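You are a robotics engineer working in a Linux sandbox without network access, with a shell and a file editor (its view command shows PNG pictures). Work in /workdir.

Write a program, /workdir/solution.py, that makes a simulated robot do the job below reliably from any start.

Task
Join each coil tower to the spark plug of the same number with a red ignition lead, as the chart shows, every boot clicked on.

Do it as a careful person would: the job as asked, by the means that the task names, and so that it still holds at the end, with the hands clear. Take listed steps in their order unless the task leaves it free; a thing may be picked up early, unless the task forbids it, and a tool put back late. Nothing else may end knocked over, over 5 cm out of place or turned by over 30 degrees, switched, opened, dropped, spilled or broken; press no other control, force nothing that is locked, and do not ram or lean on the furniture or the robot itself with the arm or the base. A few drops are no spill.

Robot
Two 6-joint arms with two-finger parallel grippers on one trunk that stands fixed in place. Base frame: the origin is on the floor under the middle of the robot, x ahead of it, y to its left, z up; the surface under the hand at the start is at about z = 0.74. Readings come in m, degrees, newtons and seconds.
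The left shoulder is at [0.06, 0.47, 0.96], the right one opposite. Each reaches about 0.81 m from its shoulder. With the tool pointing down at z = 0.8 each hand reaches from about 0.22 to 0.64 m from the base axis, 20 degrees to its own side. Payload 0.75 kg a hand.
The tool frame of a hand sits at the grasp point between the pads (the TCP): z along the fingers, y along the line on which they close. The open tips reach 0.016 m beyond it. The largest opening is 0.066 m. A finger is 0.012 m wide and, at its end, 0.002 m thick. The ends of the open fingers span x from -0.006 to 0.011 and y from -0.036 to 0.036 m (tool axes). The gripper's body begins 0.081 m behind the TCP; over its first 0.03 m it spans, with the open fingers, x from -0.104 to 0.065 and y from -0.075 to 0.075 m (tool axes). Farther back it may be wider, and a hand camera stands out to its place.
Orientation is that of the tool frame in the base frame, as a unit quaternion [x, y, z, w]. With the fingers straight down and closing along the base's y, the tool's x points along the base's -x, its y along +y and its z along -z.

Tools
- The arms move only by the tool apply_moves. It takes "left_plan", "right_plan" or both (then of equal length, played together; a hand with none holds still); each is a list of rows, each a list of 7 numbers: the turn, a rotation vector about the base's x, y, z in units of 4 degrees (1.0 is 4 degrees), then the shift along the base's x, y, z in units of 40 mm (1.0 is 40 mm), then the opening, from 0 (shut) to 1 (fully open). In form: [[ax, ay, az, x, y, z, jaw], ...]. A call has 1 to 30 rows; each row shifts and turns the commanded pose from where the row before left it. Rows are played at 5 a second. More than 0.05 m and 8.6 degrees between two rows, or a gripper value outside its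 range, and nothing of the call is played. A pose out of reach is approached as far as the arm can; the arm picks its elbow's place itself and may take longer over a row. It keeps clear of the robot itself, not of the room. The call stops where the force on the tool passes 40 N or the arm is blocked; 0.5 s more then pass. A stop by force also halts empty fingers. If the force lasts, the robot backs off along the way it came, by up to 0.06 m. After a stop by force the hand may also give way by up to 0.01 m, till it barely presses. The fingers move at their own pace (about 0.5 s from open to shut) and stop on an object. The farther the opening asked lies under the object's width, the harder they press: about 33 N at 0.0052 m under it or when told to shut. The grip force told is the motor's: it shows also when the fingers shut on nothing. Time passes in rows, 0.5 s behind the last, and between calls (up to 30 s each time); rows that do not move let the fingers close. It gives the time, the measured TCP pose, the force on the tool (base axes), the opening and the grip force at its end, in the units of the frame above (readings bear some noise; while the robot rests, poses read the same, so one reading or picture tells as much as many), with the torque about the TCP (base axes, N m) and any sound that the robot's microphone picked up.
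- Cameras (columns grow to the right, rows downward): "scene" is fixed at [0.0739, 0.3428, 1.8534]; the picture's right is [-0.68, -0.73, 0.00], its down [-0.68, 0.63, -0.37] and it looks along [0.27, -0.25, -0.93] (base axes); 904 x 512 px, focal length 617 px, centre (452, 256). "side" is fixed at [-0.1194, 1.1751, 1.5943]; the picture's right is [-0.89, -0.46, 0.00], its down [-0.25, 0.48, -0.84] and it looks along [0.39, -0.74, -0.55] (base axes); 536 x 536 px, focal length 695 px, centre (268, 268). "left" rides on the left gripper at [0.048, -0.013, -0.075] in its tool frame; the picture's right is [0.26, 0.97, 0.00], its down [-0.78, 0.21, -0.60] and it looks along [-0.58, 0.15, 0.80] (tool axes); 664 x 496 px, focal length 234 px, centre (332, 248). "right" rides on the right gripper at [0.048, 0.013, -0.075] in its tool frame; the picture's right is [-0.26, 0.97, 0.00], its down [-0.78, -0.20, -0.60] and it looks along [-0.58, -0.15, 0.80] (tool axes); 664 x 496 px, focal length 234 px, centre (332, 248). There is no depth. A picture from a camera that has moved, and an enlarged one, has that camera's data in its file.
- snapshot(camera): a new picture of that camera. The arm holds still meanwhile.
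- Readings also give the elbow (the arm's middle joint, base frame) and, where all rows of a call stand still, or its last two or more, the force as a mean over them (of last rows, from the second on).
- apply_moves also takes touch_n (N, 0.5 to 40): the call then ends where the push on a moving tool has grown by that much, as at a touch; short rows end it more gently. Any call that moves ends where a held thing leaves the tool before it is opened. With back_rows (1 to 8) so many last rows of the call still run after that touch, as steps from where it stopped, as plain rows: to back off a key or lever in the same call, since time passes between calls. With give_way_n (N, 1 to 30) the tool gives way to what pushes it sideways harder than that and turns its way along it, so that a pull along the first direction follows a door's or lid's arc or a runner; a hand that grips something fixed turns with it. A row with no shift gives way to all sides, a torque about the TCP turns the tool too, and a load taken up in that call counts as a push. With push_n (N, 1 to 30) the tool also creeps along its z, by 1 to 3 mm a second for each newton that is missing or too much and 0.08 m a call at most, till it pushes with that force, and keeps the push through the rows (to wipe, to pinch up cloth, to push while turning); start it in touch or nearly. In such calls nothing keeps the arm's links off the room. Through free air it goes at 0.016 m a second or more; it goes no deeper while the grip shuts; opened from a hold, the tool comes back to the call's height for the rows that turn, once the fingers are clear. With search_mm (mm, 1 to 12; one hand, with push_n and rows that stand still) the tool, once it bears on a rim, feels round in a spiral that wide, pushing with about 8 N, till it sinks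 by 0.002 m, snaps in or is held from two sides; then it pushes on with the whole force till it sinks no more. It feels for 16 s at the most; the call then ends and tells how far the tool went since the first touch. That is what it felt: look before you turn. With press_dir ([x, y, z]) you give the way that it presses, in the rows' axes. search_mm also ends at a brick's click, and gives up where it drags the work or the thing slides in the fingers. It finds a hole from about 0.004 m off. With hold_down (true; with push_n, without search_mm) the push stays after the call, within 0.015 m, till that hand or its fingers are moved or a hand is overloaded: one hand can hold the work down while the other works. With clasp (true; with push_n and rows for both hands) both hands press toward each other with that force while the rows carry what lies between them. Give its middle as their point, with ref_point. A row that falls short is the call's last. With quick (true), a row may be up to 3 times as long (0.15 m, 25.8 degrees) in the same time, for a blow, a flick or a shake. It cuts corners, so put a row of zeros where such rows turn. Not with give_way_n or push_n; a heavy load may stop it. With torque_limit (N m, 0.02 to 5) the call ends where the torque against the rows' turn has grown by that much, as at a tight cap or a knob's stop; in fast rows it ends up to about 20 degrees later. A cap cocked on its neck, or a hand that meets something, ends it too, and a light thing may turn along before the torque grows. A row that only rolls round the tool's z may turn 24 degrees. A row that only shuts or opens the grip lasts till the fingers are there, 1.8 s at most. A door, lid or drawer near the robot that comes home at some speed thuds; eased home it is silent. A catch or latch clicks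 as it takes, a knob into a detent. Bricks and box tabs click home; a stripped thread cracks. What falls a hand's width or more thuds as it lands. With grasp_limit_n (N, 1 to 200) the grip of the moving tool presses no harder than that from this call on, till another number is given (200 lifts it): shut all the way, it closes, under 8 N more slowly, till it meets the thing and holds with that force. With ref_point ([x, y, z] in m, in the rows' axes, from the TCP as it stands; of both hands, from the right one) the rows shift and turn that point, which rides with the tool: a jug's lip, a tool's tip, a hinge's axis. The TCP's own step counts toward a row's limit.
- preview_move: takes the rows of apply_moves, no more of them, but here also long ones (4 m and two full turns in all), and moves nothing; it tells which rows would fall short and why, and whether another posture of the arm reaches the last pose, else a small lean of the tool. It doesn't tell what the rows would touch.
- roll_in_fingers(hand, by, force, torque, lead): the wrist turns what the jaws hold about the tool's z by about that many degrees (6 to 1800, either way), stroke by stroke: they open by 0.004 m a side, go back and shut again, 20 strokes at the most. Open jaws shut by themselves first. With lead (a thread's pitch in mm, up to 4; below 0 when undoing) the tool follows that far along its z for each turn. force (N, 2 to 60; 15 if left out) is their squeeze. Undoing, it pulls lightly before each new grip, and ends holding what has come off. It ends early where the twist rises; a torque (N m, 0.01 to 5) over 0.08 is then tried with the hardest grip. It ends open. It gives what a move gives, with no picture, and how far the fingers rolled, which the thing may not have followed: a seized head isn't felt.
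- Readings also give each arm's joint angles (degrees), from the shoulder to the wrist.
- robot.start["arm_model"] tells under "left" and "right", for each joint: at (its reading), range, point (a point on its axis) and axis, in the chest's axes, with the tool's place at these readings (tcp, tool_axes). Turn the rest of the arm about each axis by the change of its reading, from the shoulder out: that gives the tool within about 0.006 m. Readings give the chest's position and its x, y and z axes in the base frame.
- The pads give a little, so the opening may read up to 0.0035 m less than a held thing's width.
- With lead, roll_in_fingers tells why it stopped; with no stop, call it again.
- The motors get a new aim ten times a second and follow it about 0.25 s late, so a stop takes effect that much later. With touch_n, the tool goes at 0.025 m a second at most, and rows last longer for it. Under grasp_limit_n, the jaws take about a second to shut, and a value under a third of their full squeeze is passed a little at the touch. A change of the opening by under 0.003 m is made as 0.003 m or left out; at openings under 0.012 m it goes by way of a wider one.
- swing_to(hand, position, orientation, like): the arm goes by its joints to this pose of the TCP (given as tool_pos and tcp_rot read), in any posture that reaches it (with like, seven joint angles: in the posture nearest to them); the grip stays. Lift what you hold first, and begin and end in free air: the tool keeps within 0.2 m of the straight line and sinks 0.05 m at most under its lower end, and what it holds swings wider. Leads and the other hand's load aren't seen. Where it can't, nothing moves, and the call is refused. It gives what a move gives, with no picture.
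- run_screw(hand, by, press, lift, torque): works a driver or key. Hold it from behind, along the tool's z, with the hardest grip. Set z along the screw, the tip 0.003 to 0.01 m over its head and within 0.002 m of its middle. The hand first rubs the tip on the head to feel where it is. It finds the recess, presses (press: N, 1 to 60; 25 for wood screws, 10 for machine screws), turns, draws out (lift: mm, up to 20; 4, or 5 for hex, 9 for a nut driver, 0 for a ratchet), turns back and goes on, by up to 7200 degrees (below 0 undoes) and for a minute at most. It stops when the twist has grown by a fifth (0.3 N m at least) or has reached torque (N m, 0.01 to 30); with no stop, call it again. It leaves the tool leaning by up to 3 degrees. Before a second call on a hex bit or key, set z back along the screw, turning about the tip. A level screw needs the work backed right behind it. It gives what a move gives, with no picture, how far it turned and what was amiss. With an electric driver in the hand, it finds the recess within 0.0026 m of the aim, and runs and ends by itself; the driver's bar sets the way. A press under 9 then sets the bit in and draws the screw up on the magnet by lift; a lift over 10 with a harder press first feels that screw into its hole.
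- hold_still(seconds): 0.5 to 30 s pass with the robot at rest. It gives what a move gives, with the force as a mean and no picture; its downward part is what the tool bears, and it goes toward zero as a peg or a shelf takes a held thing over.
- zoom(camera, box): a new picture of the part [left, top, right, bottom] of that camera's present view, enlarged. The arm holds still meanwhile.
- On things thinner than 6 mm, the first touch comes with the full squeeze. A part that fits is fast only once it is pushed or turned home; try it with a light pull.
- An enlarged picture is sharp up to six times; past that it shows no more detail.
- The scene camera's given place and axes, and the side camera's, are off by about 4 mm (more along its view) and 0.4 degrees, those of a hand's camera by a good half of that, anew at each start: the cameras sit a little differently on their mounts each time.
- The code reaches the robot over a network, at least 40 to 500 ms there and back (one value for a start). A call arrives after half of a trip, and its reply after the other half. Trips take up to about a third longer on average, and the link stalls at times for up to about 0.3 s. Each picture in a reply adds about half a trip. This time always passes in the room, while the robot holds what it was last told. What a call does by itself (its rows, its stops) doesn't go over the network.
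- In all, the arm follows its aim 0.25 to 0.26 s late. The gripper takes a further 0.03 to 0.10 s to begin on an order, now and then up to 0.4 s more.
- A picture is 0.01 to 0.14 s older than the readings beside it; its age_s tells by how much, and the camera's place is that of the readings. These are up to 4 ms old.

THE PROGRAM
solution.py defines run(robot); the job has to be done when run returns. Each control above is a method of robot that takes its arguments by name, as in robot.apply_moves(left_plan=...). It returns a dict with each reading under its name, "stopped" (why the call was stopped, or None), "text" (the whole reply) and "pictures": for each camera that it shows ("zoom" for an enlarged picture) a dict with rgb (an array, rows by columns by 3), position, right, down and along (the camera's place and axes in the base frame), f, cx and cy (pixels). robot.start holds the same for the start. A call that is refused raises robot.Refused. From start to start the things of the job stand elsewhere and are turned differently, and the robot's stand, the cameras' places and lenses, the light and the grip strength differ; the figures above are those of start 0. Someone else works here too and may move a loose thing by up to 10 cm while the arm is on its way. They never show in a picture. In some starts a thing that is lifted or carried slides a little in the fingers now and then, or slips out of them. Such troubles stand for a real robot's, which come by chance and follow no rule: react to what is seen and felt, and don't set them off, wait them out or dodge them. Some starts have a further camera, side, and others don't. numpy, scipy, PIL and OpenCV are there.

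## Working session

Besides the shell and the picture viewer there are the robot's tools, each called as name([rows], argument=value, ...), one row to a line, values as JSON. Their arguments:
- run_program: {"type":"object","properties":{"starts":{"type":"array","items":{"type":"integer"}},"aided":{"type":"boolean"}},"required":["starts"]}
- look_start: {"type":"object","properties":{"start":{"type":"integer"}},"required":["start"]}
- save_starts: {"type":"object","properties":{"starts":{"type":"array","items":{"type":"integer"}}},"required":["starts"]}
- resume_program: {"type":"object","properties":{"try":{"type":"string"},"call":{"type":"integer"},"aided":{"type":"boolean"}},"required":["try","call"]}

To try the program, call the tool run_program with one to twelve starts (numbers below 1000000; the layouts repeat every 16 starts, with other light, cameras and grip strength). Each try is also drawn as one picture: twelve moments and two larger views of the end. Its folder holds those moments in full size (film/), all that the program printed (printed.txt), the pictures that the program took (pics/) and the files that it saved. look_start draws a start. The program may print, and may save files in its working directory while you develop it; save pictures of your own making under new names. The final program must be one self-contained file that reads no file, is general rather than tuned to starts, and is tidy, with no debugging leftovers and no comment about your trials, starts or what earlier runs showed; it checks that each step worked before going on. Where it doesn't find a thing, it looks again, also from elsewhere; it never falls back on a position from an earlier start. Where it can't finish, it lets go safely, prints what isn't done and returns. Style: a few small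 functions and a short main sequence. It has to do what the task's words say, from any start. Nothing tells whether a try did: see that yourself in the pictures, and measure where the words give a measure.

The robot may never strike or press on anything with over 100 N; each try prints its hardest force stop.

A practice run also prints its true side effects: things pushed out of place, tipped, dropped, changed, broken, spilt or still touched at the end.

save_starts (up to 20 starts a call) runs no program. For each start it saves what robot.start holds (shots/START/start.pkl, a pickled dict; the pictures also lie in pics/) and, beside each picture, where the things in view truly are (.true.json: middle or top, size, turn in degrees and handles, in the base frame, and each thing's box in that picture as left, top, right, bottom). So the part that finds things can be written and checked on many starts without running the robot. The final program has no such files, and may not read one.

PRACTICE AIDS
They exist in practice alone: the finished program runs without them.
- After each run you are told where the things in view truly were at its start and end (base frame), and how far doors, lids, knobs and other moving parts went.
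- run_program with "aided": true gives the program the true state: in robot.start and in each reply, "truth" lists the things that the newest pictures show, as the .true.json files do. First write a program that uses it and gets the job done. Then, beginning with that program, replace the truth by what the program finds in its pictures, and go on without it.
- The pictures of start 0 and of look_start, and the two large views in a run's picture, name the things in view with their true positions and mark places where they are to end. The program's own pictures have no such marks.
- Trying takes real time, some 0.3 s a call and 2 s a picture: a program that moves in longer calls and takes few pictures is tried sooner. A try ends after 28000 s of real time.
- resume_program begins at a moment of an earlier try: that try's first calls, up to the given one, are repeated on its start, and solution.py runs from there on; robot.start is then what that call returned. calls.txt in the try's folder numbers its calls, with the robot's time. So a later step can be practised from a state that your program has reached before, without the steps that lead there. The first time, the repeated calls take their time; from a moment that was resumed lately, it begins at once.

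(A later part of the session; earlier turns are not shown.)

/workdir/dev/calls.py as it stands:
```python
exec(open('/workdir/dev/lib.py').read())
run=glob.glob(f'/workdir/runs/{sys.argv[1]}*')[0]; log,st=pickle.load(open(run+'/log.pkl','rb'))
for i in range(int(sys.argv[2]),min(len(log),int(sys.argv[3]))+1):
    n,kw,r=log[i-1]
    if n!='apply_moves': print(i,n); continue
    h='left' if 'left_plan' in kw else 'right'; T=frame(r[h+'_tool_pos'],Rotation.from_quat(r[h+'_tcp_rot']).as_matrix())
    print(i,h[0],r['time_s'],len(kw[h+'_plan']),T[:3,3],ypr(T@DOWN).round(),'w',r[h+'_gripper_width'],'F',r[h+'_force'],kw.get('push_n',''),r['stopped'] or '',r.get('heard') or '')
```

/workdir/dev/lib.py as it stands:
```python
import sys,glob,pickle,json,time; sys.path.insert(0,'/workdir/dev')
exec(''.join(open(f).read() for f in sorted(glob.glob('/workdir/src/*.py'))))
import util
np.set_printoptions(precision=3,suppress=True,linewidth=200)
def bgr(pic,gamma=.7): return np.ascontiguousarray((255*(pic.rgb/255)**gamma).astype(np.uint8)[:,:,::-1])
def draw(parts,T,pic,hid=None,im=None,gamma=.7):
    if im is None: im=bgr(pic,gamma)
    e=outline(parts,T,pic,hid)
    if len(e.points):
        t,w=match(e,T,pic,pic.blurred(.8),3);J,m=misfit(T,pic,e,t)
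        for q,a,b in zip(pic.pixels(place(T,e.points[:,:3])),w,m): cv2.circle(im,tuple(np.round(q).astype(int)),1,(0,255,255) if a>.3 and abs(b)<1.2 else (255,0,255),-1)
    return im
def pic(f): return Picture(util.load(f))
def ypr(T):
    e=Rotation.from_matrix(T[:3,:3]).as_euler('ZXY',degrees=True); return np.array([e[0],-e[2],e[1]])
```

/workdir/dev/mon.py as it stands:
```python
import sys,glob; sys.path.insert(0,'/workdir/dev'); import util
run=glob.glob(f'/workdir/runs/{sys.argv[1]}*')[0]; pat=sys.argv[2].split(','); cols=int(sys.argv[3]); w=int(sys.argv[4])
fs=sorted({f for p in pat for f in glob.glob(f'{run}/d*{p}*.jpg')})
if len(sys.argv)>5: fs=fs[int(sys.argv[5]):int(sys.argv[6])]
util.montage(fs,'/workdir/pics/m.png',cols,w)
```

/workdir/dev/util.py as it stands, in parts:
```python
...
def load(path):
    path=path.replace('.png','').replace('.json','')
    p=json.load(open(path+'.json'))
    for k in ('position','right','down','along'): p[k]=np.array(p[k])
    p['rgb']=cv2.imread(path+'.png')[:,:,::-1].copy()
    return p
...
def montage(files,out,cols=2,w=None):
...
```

View /workdir/pics/m.png

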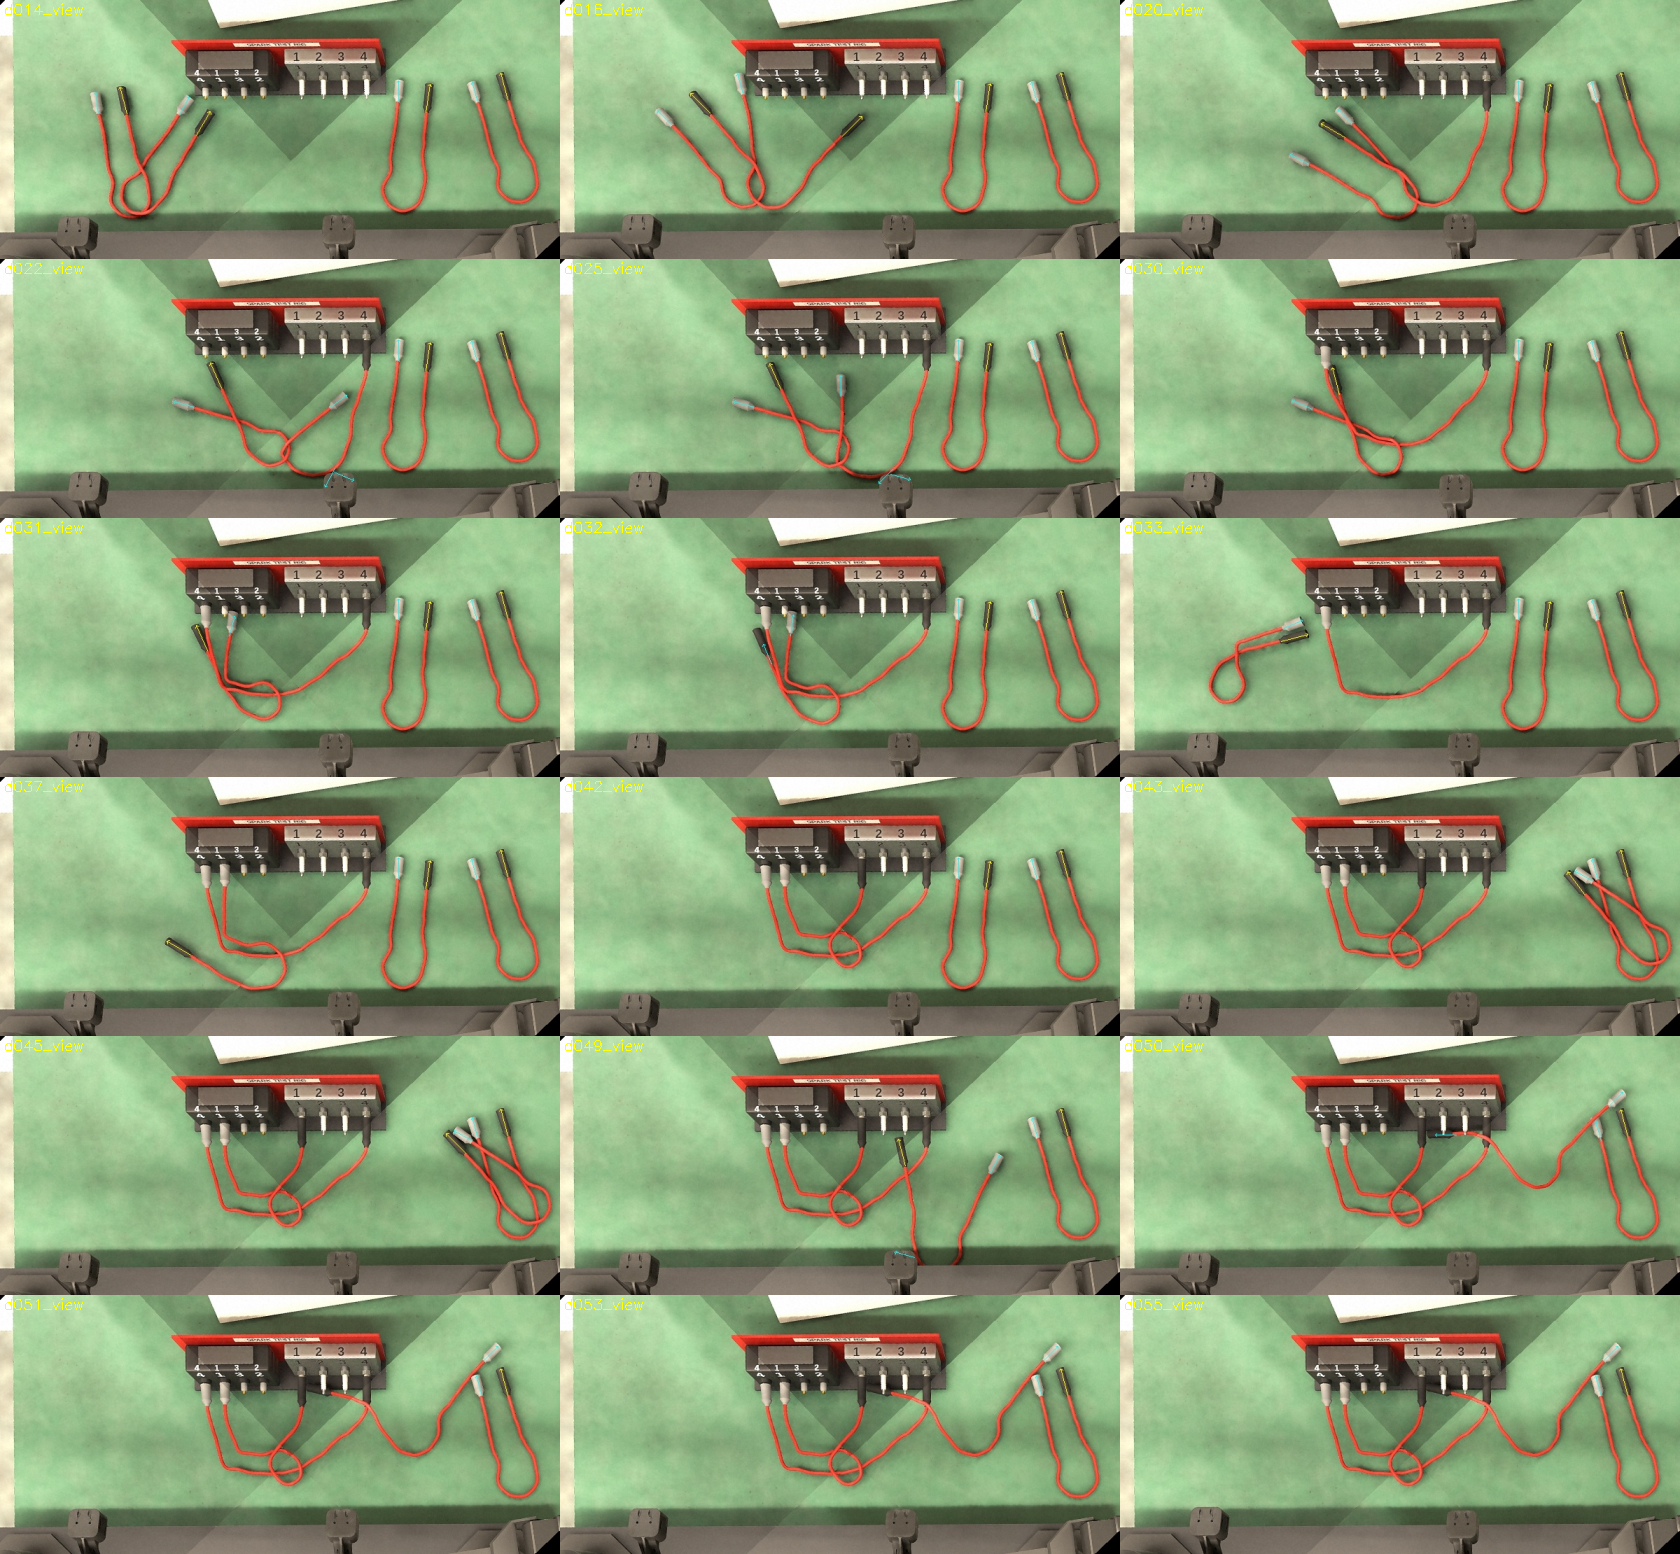

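```bash
cd /workdir && for r in "118 127" "202 210" "394 407" "471 477"; do python3 dev/calls.py 027_start54 $r | cut -c1-150; echo; done; grep "^lying 5[2468]\|^lying 4[46]\|^down 39" runs/027_start54/trace.txt; python3 - <<'E'
import sys; sys.path.insert(0,'/workdir/dev'); import util,glob
fs=[glob.glob(f'/workdir/runs/027_start54/d0{n}_*')[0] for n in (44,46,47,48,52,60,61,62)]
util.montage(fs,'/workdir/pics/m.png',4,420)
E
```

```text
118 l 149.7 5 [ 0.315 -0.006  0.782] [38. 22.  1.] w 0.036 F [-0.1, -1.0, 1.4]   
119 l 150.9 3 [ 0.313 -0.001  0.764] [38. 23.  2.] w 0.036 F [-3.7, 9.1, 0.6]   
120 l 153.2 8 [ 0.314 -0.001  0.76 ] [38. 23.  2.] w 0.0354 F [-5.4, 11.2, 6.0] 2  
121 l 154.2 1 [ 0.314 -0.002  0.76 ] [38. 23.  2.] w 0.0062 F [-2.1, 1.4, 4.4]   
122 l 155.8 5 [0.313 0.001 0.827] [38. 23.  3.] w 0.0061 F [0.6, 0.8, -3.4]   
123 l 156.7 1 [0.313 0.001 0.828] [39. 23.  4.] w 0.0061 F [-0.6, 0.3, -4.2]   
124 l 160.6 20 [0.3   0.115 0.878] [-10.  19. -18.] w 0.0062 F [2.6, -5.4, -2.4]  stopped in row 13 (left hand): the force on the tool passed its limi
125 l 161.4 1 [0.301 0.115 0.876] [-10.  19. -18.] w 0.0062 F [1.2, -4.0, -2.6]   
126 l 163.9 9 [0.302 0.114 0.789] [-10.  19. -18.] w 0.0062 F [1.2, -3.8, 2.7]   
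127 l 165.3 4 [0.301 0.113 0.773] [-10.  19. -18.] w 0.0062 F [0.5, -4.1, 2.3]   

202 l 268.6 3 [0.326 0.099 0.766] [29. 23.  2.] w 0.0357 F [-1.0, 0.8, 1.2]   
203 l 270.8 8 [0.326 0.1   0.759] [29. 22.  2.] w 0.036 F [-3.5, 2.9, 8.2] 2  
204 l 271.9 1 [0.326 0.1   0.759] [29. 22.  2.] w 0.0078 F [-2.3, 3.2, 10.4]   
205 l 273.5 5 [0.327 0.107 0.827] [30. 23.  4.] w 0.0074 F [2.4, -0.2, -5.7]   
206 l 274.4 1 [0.327 0.107 0.827] [30. 23.  4.] w 0.0074 F [1.3, -0.4, -8.1]   
207 l 277.9 14 [0.357 0.138 0.862] [-32.  25.  -4.] w 0.0077 F [0.6, -9.3, -4.6]  stopped in row 14 (left hand): the force on the tool passed its limi
208 l 278.7 1 [0.357 0.138 0.862] [-32.  25.  -4.] w 0.0075 F [-0.6, -7.9, -5.3]   
209 l 280.9 8 [0.357 0.136 0.792] [-33.  25.  -3.] w 0.0065 F [-1.3, -5.6, 3.2]   
210 l 282.6 5 [0.358 0.138 0.772] [-32.  25.  -4.] w 0.0065 F [-1.0, -4.6, 2.3]   

394 r 538.6 8 [ 0.441 -0.377  0.767] [46. 21. -4.] w 0.0359 F [-0.2, -1.5, 5.0] 2  
395 r 539.6 1 [ 0.442 -0.376  0.766] [45. 22. -3.] w 0.0107 F [1.1, -0.9, 3.0]   
396 r 541.1 4 [ 0.433 -0.377  0.832] [46. 20. -3.] w 0.0107 F [-0.4, -0.3, -3.3]   
397 r 542.3 3 [ 0.395 -0.356  0.838] [41. 20. -4.] w 0.0107 F [4.4, 0.0, -2.9]   
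398 r 544.4 7 [ 0.37  -0.233  0.841] [40. 20. -4.] w 0.0107 F [-3.6, -2.8, 0.9]   
399 r 546.8 9 [ 0.367 -0.167  0.844] [ 1. 22. -6.] w 0.0107 F [-1.4, -4.5, 0.9]   
400 r 548.5 5 [ 0.368 -0.16   0.802] [ 1. 23. -4.] w 0.0107 F [0.5, 0.8, 2.2]   
401 zoom
402 r 550.4 5 [ 0.399 -0.159  0.801] [ 1. 26. -5.] w 0.0107 F [-3.1, -3.2, 1.8]   
403 zoom
404 r 552.5 6 [ 0.421 -0.166  0.807] [-0. 26. -5.] w 0.0 F [-2.4, -3.2, 0.9]   
405 r 553.4 2 [ 0.421 -0.166  0.807] [-0. 26. -5.] w 0.0 F [-0.7, 1.1, 0.3]  stopped in row 1 (right hand): the held thing left the tool; the commande
406 r 554.5 1 [ 0.422 -0.166  0.807] [-0. 27. -5.] w 0.03 F [1.4, 0.1, -0.2]   
407 r 556.1 5 [ 0.404 -0.166  0.844] [-1. 27. -5.] w 0.03 F [3.9, 3.6, -3.2]   

471 r 650.8 7 [ 0.483 -0.445  0.917] [16. 28. -3.] w 0.036 F [-4.2, 0.9, 0.1]   
472 r 652.6 6 [ 0.493 -0.447  0.817] [15. 30. -4.] w 0.036 F [1.1, 0.3, 1.1]   
473 zoom
474 r 655.2 7 [ 0.507 -0.467  0.759] [22. 28. -4.] w 0.0364 F [-15.1, 0.9, 16.4]   
475 r 656.5 4 [ 0.508 -0.467  0.759] [23. 28. -4.] w 0.0361 F [-1.5, -0.6, 3.1]  stopped in row 3 (right hand): the force on the tool passed its limit
476 r 658.7 8 [ 0.505 -0.467  0.908] [23. 27. -3.] w 0.036 F [-0.5, -0.4, -2.9]   
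477 r 661.0 8 [ 0.314 -0.273  0.979] [ 1. 16. -6.] w 0.036 F [-2.3, -3.3, -1.2]   

lying 44 0.82 0.83 [ 5.6 26.5  6.3] [-1.9  0.  -0. ]
lying 46 0.88 0.74 [ 1.6 28.8  4.4] [ 0.1  2.2 -0. ]
down 394 [3.  0.2 7.8] [ 0.3  0.2 -0.2] z 0.7686 w 0.0359 [-0.2 -1.5  5. ]
lying 52 0.73 0.55 [  5.  -25.4 -20.7] [ 6.8 -0.5  0. ]
lying 54 0.76 0.61 [ 13.3 -18.2 -15.6] [ 6.8 -0.7  0. ]
lying 56 0.73 0.56 [  6.2 -26.5 -22.1] [ 5.3 -4.   0.8]
lying 58 0.76 0.6 [ 13.2 -20.1 -17.1] [ 6.3 -2.1  0.9]
```

View /workdir/pics/m.png

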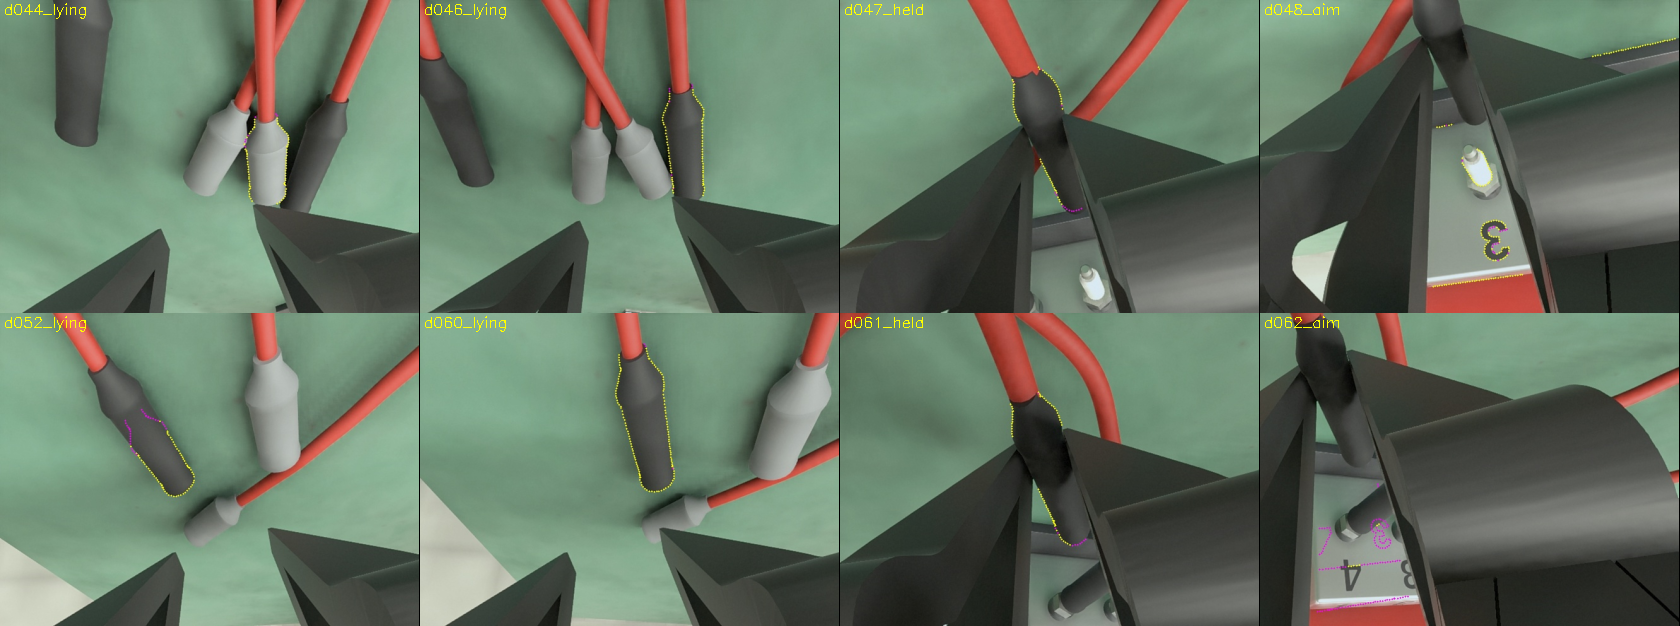

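```bash
cd /workdir && grep "^sight" runs/027_start54/trace.txt | sed 's/  */ /g' | cut -c1-150; grep "^lying" runs/027_start54/trace.txt | sed 's/  */ /g'; python3 dev/calls.py 027_start54 574 592 | cut -c1-150; python3 dev/mon.py 027_start54 sight 5 330
```

```text
sight 1 165 0.83 [ -0.2 -12. 1.8] [-4.4 -0.4 1.2] [0.1 0.22 0.2 1. ] [0. 0. 0.] [0. 0. 0.] [-0.4 22.5 -0.3]
sight 2 125 0.84 [-0.2 -0.2 -0.7] [-0.2 -0.1 -0.1] [1. 0.46 0.4 0.16] [-0.4 8. -2.3] [-1.2 -0.4 4.4] [ 1.2 21.7 0. ]
sight 3 85 0.83 [-0.6 0.5 0. ] [-0. -0.1 0.1] [0.43 0.78 1. 0.3 ] [-0.3 8. -1.7] [-1. -0.4 4.5] [ 0.6 22.1 0.2]
sight 4 45 0.79 [-0.6 -0.3 0.2] [ 0. -0.1 0.1] [0.53 1. 0.69 0.25] [ 0.3 7.5 -1.8] [-1.1 -0.5 4.6] [ 0.6 22.2 0.3]
sight 5 -35 0.77 [0.3 1.4 1.4] [0.1 1. 0.5] [0.95 0.42 0.3 0.13] [ 0.9 7.9 -2.1] [-1.2 -0.6 4.5] [ -0.4 29.5 -11.5]
sight 6 -80 0.77 [0.5 2.2 1. ] [0.6 0.9 0.5] [0.51 0.97 0.68 0.22] [ 0.9 6.8 -2.2] [-1.7 0.4 4.4] [ 0.7 30.5 -25.9]
sight 7 -170 0.76 [ 10. -18.4 0.4] [ 0.2 0.1 -4.5] [0.27 0.2 0.25 0.94] [0. 0. 0.] [0. 0. 0.] [ 0.9 22.4 -0.1]
sight 8 -125 0.67 [0.3 0. 1.1] [ 0. 0.1 -0.1] [0.4 0.65 0.95 0.24] [-10. 17. 1.4] [ 4.5 0.2 -0.2] [-0.1 22.1 -0.1]
sight 9 -80 0.74 [ 0.4 -0.7 -0.1] [-0.1 0.1 0. ] [0.47 0.95 0.7 0.19] [-10.3 17. 0.4] [ 4.6 0.2 -0.3] [ 0.3 21.7 0.1]
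sight 10 -35 0.76 [ 0.2 -0.3 0.3] [-0.2 0.1 0. ] [0.91 0.41 0.31 0.12] [-10.7 17.6 0.6] [ 4.5 0.4 -0.2] [ 0.7 21.9 0.1]
sight 11 45 0.79 [ 1.2 -0.7 0.8] [-0.6 0.2 0.1] [0.53 1. 0.69 0.26] [-10.9 17.7 0.6] [ 4.5 0.5 -0. ] [ 0.8 30. 3.6]
sight 12 85 0.79 [ 0.7 0. -2. ] [-0.1 0.2 -0. ] [0.45 0.81 1. 0.34] [-12.1 17.7 -0. ] [4.4 0.8 0.6] [ 0.1 30.1 13.3]
sight 13 125 0.8 [ 0.5 0.5 -2.9] [ 0. 0.2 -0.1] [0.99 0.53 0.43 0.27] [-12.8 17.6 2.2] [4.4 0.9 0.7] [ 0.1 29.9 26. ]
lying 15 0.94 0.89 [ 3.5 -1.5 0.9] [-2.6 1.8 0. ]
lying 17 0.94 0.87 [-1.2 -1. 3. ] [-1.5 1.2 0.2]
lying 24 0.76 0.79 [-4.1 -1.1 6.6] [ 3.9 -4.3 -0.1]
lying 27 0.81 0.9 [-2.7 -0.4 1.3] [ 4.3 -3.1 -0.1]
lying 34 0.85 0.9 [3. 1.9 1.9] [-2.2 0.8 0. ]
lying 39 0.85 0.87 [-5.6 0.8 -1.2] [-2.5 -1.6 -0.3]
lying 44 0.82 0.83 [ 5.6 26.5 6.3] [-1.9 0. -0. ]
lying 46 0.88 0.74 [ 1.6 28.8 4.4] [ 0.1 2.2 -0. ]
lying 52 0.73 0.55 [ 5. -25.4 -20.7] [ 6.8 -0.5 0. ]
lying 54 0.76 0.61 [ 13.3 -18.2 -15.6] [ 6.8 -0.7 0. ]
lying 56 0.73 0.56 [ 6.2 -26.5 -22.1] [ 5.3 -4. 0.8]
lying 58 0.76 0.6 [ 13.2 -20.1 -17.1] [ 6.3 -2.1 0.9]
lying 60 0.81 0.88 [-12.2 11.4 -4.5] [ 3.3 -2.3 0.5]
574 r 789.3 4 [ 0.491 -0.489  0.767] [ 20.  27. -14.] w 0.0113 F [3.5, 0.8, -3.1]   
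575 r 791.2 6 [ 0.391 -0.453  0.78 ] [40. 27. -3.] w 0.0113 F [3.0, -0.3, -3.0]   
576 r 794.0 12 [ 0.374 -0.273  0.815] [40. 27. -4.] w 0.0113 F [-2.1, -1.9, -0.7]   
577 r 794.9 9 [ 0.374 -0.272  0.815] [40. 27. -3.] w 0.0113 F [-2.9, -3.1, 0.5]   
578 r 795.7 17 [ 0.374 -0.271  0.816] [40. 27. -3.] w 0.0113 F [-3.3, -2.2, 1.3]   
579 zoom
580 r 796.9 22 [ 0.376 -0.269  0.816] [39. 27. -3.] w 0.0113 F [-3.3, -3.8, 1.5]   
581 zoom
582 r 800.6 22 [ 0.385 -0.251  0.811] [36. 27. -1.] w 0.0113 F [-1.5, -6.0, 1.0]   
583 r 801.6 20 [ 0.387 -0.249  0.812] [36. 27. -1.] w 0.0113 F [-1.6, -5.3, 0.8]   
584 r 806.5 21 [ 0.408 -0.239  0.808] [34. 26.  1.] w 0.0113 F [-3.5, -3.0, 0.7]   
585 r 807.7 19 [ 0.411 -0.239  0.808] [34. 26.  0.] w 0.0113 F [-3.5, -3.3, 1.0]   
586 r 808.8 19 [ 0.412 -0.238  0.807] [34. 26.  0.] w 0.0113 F [-4.2, -2.3, 1.6]   
587 r 810.4 19 [ 0.415 -0.237  0.807] [34. 26.  1.] w 0.0113 F [-2.7, -2.3, 0.2]   
588 r 811.9 19 [ 0.418 -0.237  0.806] [34. 26.  0.] w 0.0113 F [-3.2, -4.2, 0.4]   
589 r 812.9 19 [ 0.419 -0.236  0.806] [34. 26.  0.] w 0.0113 F [-3.4, -3.6, 0.9]   
590 r 813.9 19 [ 0.42  -0.235  0.807] [34. 26.  0.] w 0.0113 F [-2.5, -3.3, 1.3]   
591 r 815.4 19 [ 0.423 -0.235  0.806] [33. 25.  1.] w 0.0113 F [-3.8, -2.1, 0.3]   
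592 r 819.8 19 [ 0.437 -0.23   0.804] [33. 25.  1.] w 0.0113 F [-3.7, -1.1, 1.6]   
```

View /workdir/pics/m.png

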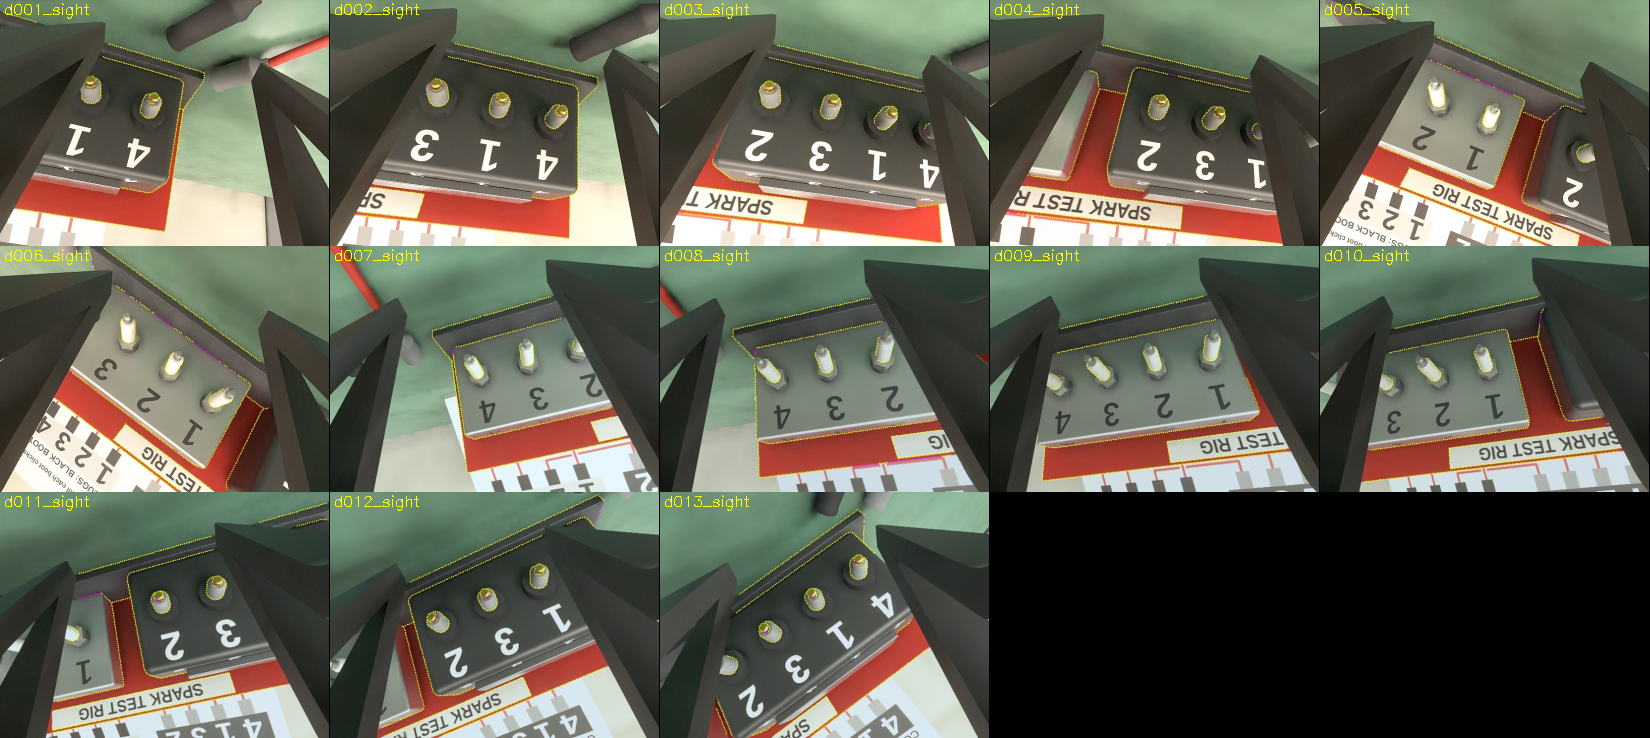

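```bash
cd /workdir && python3 - <<'E'
import pickle,glob,re,collections
log,st=pickle.load(open('runs/027_start54/log.pkl','rb'))
for i in (575,576,577,578,580):
    r=log[i-1][2]; print(i,r['right_joint angles'],r['left_tool_pos'],r['text'].split('\n')[0][:400]); 
print(log[576][2]['text'])
print(st['arm_model']['right'])
c=collections.Counter()
for f in glob.glob('runs/02[67]*/log.pkl'):
    log,st=pickle.load(open(f,'rb'))
    for i,(n,kw,r) in enumerate(log):
        if n=='apply_moves': c[(f[5:16],re.sub(r'[-\d.]+','#',r['text'].split('\n')[0])[:150])]+=1
for k,v in sorted(c.items()): 
    if 'force' not in k[1]: print(v,k)
E
```

```text
575 [-7.8, 15.7, 0.0, 140.9, -97.2, -18.1, 52.3] [0.0672, 0.1916, 1.0026] time_s: 791.2
576 [31.9, 10.8, 0.0, 135.9, -175.8, -6.2, 166.9] [0.0671, 0.1916, 1.0026] time_s: 794.0
577 [31.9, 10.8, 0.0, 135.8, -174.6, -6.3, 166.0] [0.0672, 0.1916, 1.0026] time_s: 794.9
578 [32.1, 10.9, 0.0, 135.8, -174.3, -6.1, 166.2] [0.0672, 0.1916, 1.0026] time_s: 795.7
580 [32.2, 11.1, 0.0, 135.1, -176.2, -6.5, 169.0] [0.0672, 0.1916, 1.0026] time_s: 796.9
time_s: 794.9
left_tool_pos: [0.0672, 0.1916, 1.0026]
left_tcp_rot: [0.045, 0.994, 0.014, 0.097]
left_force: [-0.9, 0.5, -3.2]
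left_moment: [-0.08, -0.06, -0.07]
left_gripper_width: 0.066
left_grasp_force: 0.1
left_joint angles: [96.3, -12.8, 0.0, 115.7, -11.1, 79.6, 93.4]
left_elbow: [0.0612, 0.4781, 1.266]
right_tool_pos: [0.3741, -0.2723, 0.8153]
right_tcp_rot: [-0.336, 0.912, 0.052, 0.23]
right_force: [-2.9, -3.1, 0.5]
right_moment: [-0.03, 0.03, 0.02]
right_gripper_width: 0.0113
right_grasp_force: 26.0
right_joint angles: [31.9, 10.8, 0.0, 135.8, -174.6, -6.3, 166.0]
right_elbow: [0.1569, -0.409, 1.244]
right hand out of reach, approached as far as the arm can: row 1 (row 1: joint 4 at its end (1 is at the shoulder); short by 0.016 m and 4.0 degrees)
right joints allow a turn about the tool's z of: [10.0, -340.0]
chest position: [-0.0002, 0.0, 0.9599]
chest axes: [[1.0, 0.0, 0.0], [0.0, 1.0, 0.0], [0.0, 0.0, 1.0]]
stops so far: 6, the hardest at 49 N
{'at': [59.77, 9.15, 0.0, 76.69, -0.01, 95.44, 59.49], 'range': [[-175.0, 175.0], [-104.0, 70.0], [0.0, 0.0], [2.0, 178.0], [-175.0, 175.0], [-105.0, 126.0], [-175.0, 175.0]], 'point': [[0.06, -0.47, -0.048], [0.06, -0.47, 0.0], [0.06, -0.47, 0.0], [0.1136, -0.378, 0.2867], [0.2141, -0.2056, 0.3012], [0.2643, -0.1195, 0.3085], [0.2631, -0.1215, 0.2037]], 'axis': [[0.0, 0.0, 1.0], [-0.864, 0.5035, 0.0], [0.0, 0.0, 0.0], [-0.864, 0.5035, 0.0], [0.5022, 0.8617, 0.0725], [-0.864, 0.5035, -0.0003], [-0.011, -0.0194, -0.9998]], 'slides': [False, False, False, False, False, False, False], 'tcp': [0.2621, -0.1233, 0.1088], 'tool_axes': [[-0.9999, -0.004, 0.0103], [-0.0042, 0.9998, -0.0194], [-0.0102, -0.0194, -0.9998]]}
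447 ('026_start32', 'time_s: #')
365 ('026_start36', 'time_s: #')
469 ('026_start38', 'time_s: #')
307 ('026_start41', 'time_s: #')
373 ('027_start48', 'time_s: #')
504 ('027_start49', 'time_s: #')
296 ('027_start51', 'time_s: #')
552 ('027_start54', 'time_s: #')
276 ('027_start58', 'time_s: #')
330 ('027_start60', 'time_s: #')
522 ('027_start62', 'time_s: #')
295 ('027_start63', 'time_s: #')
```

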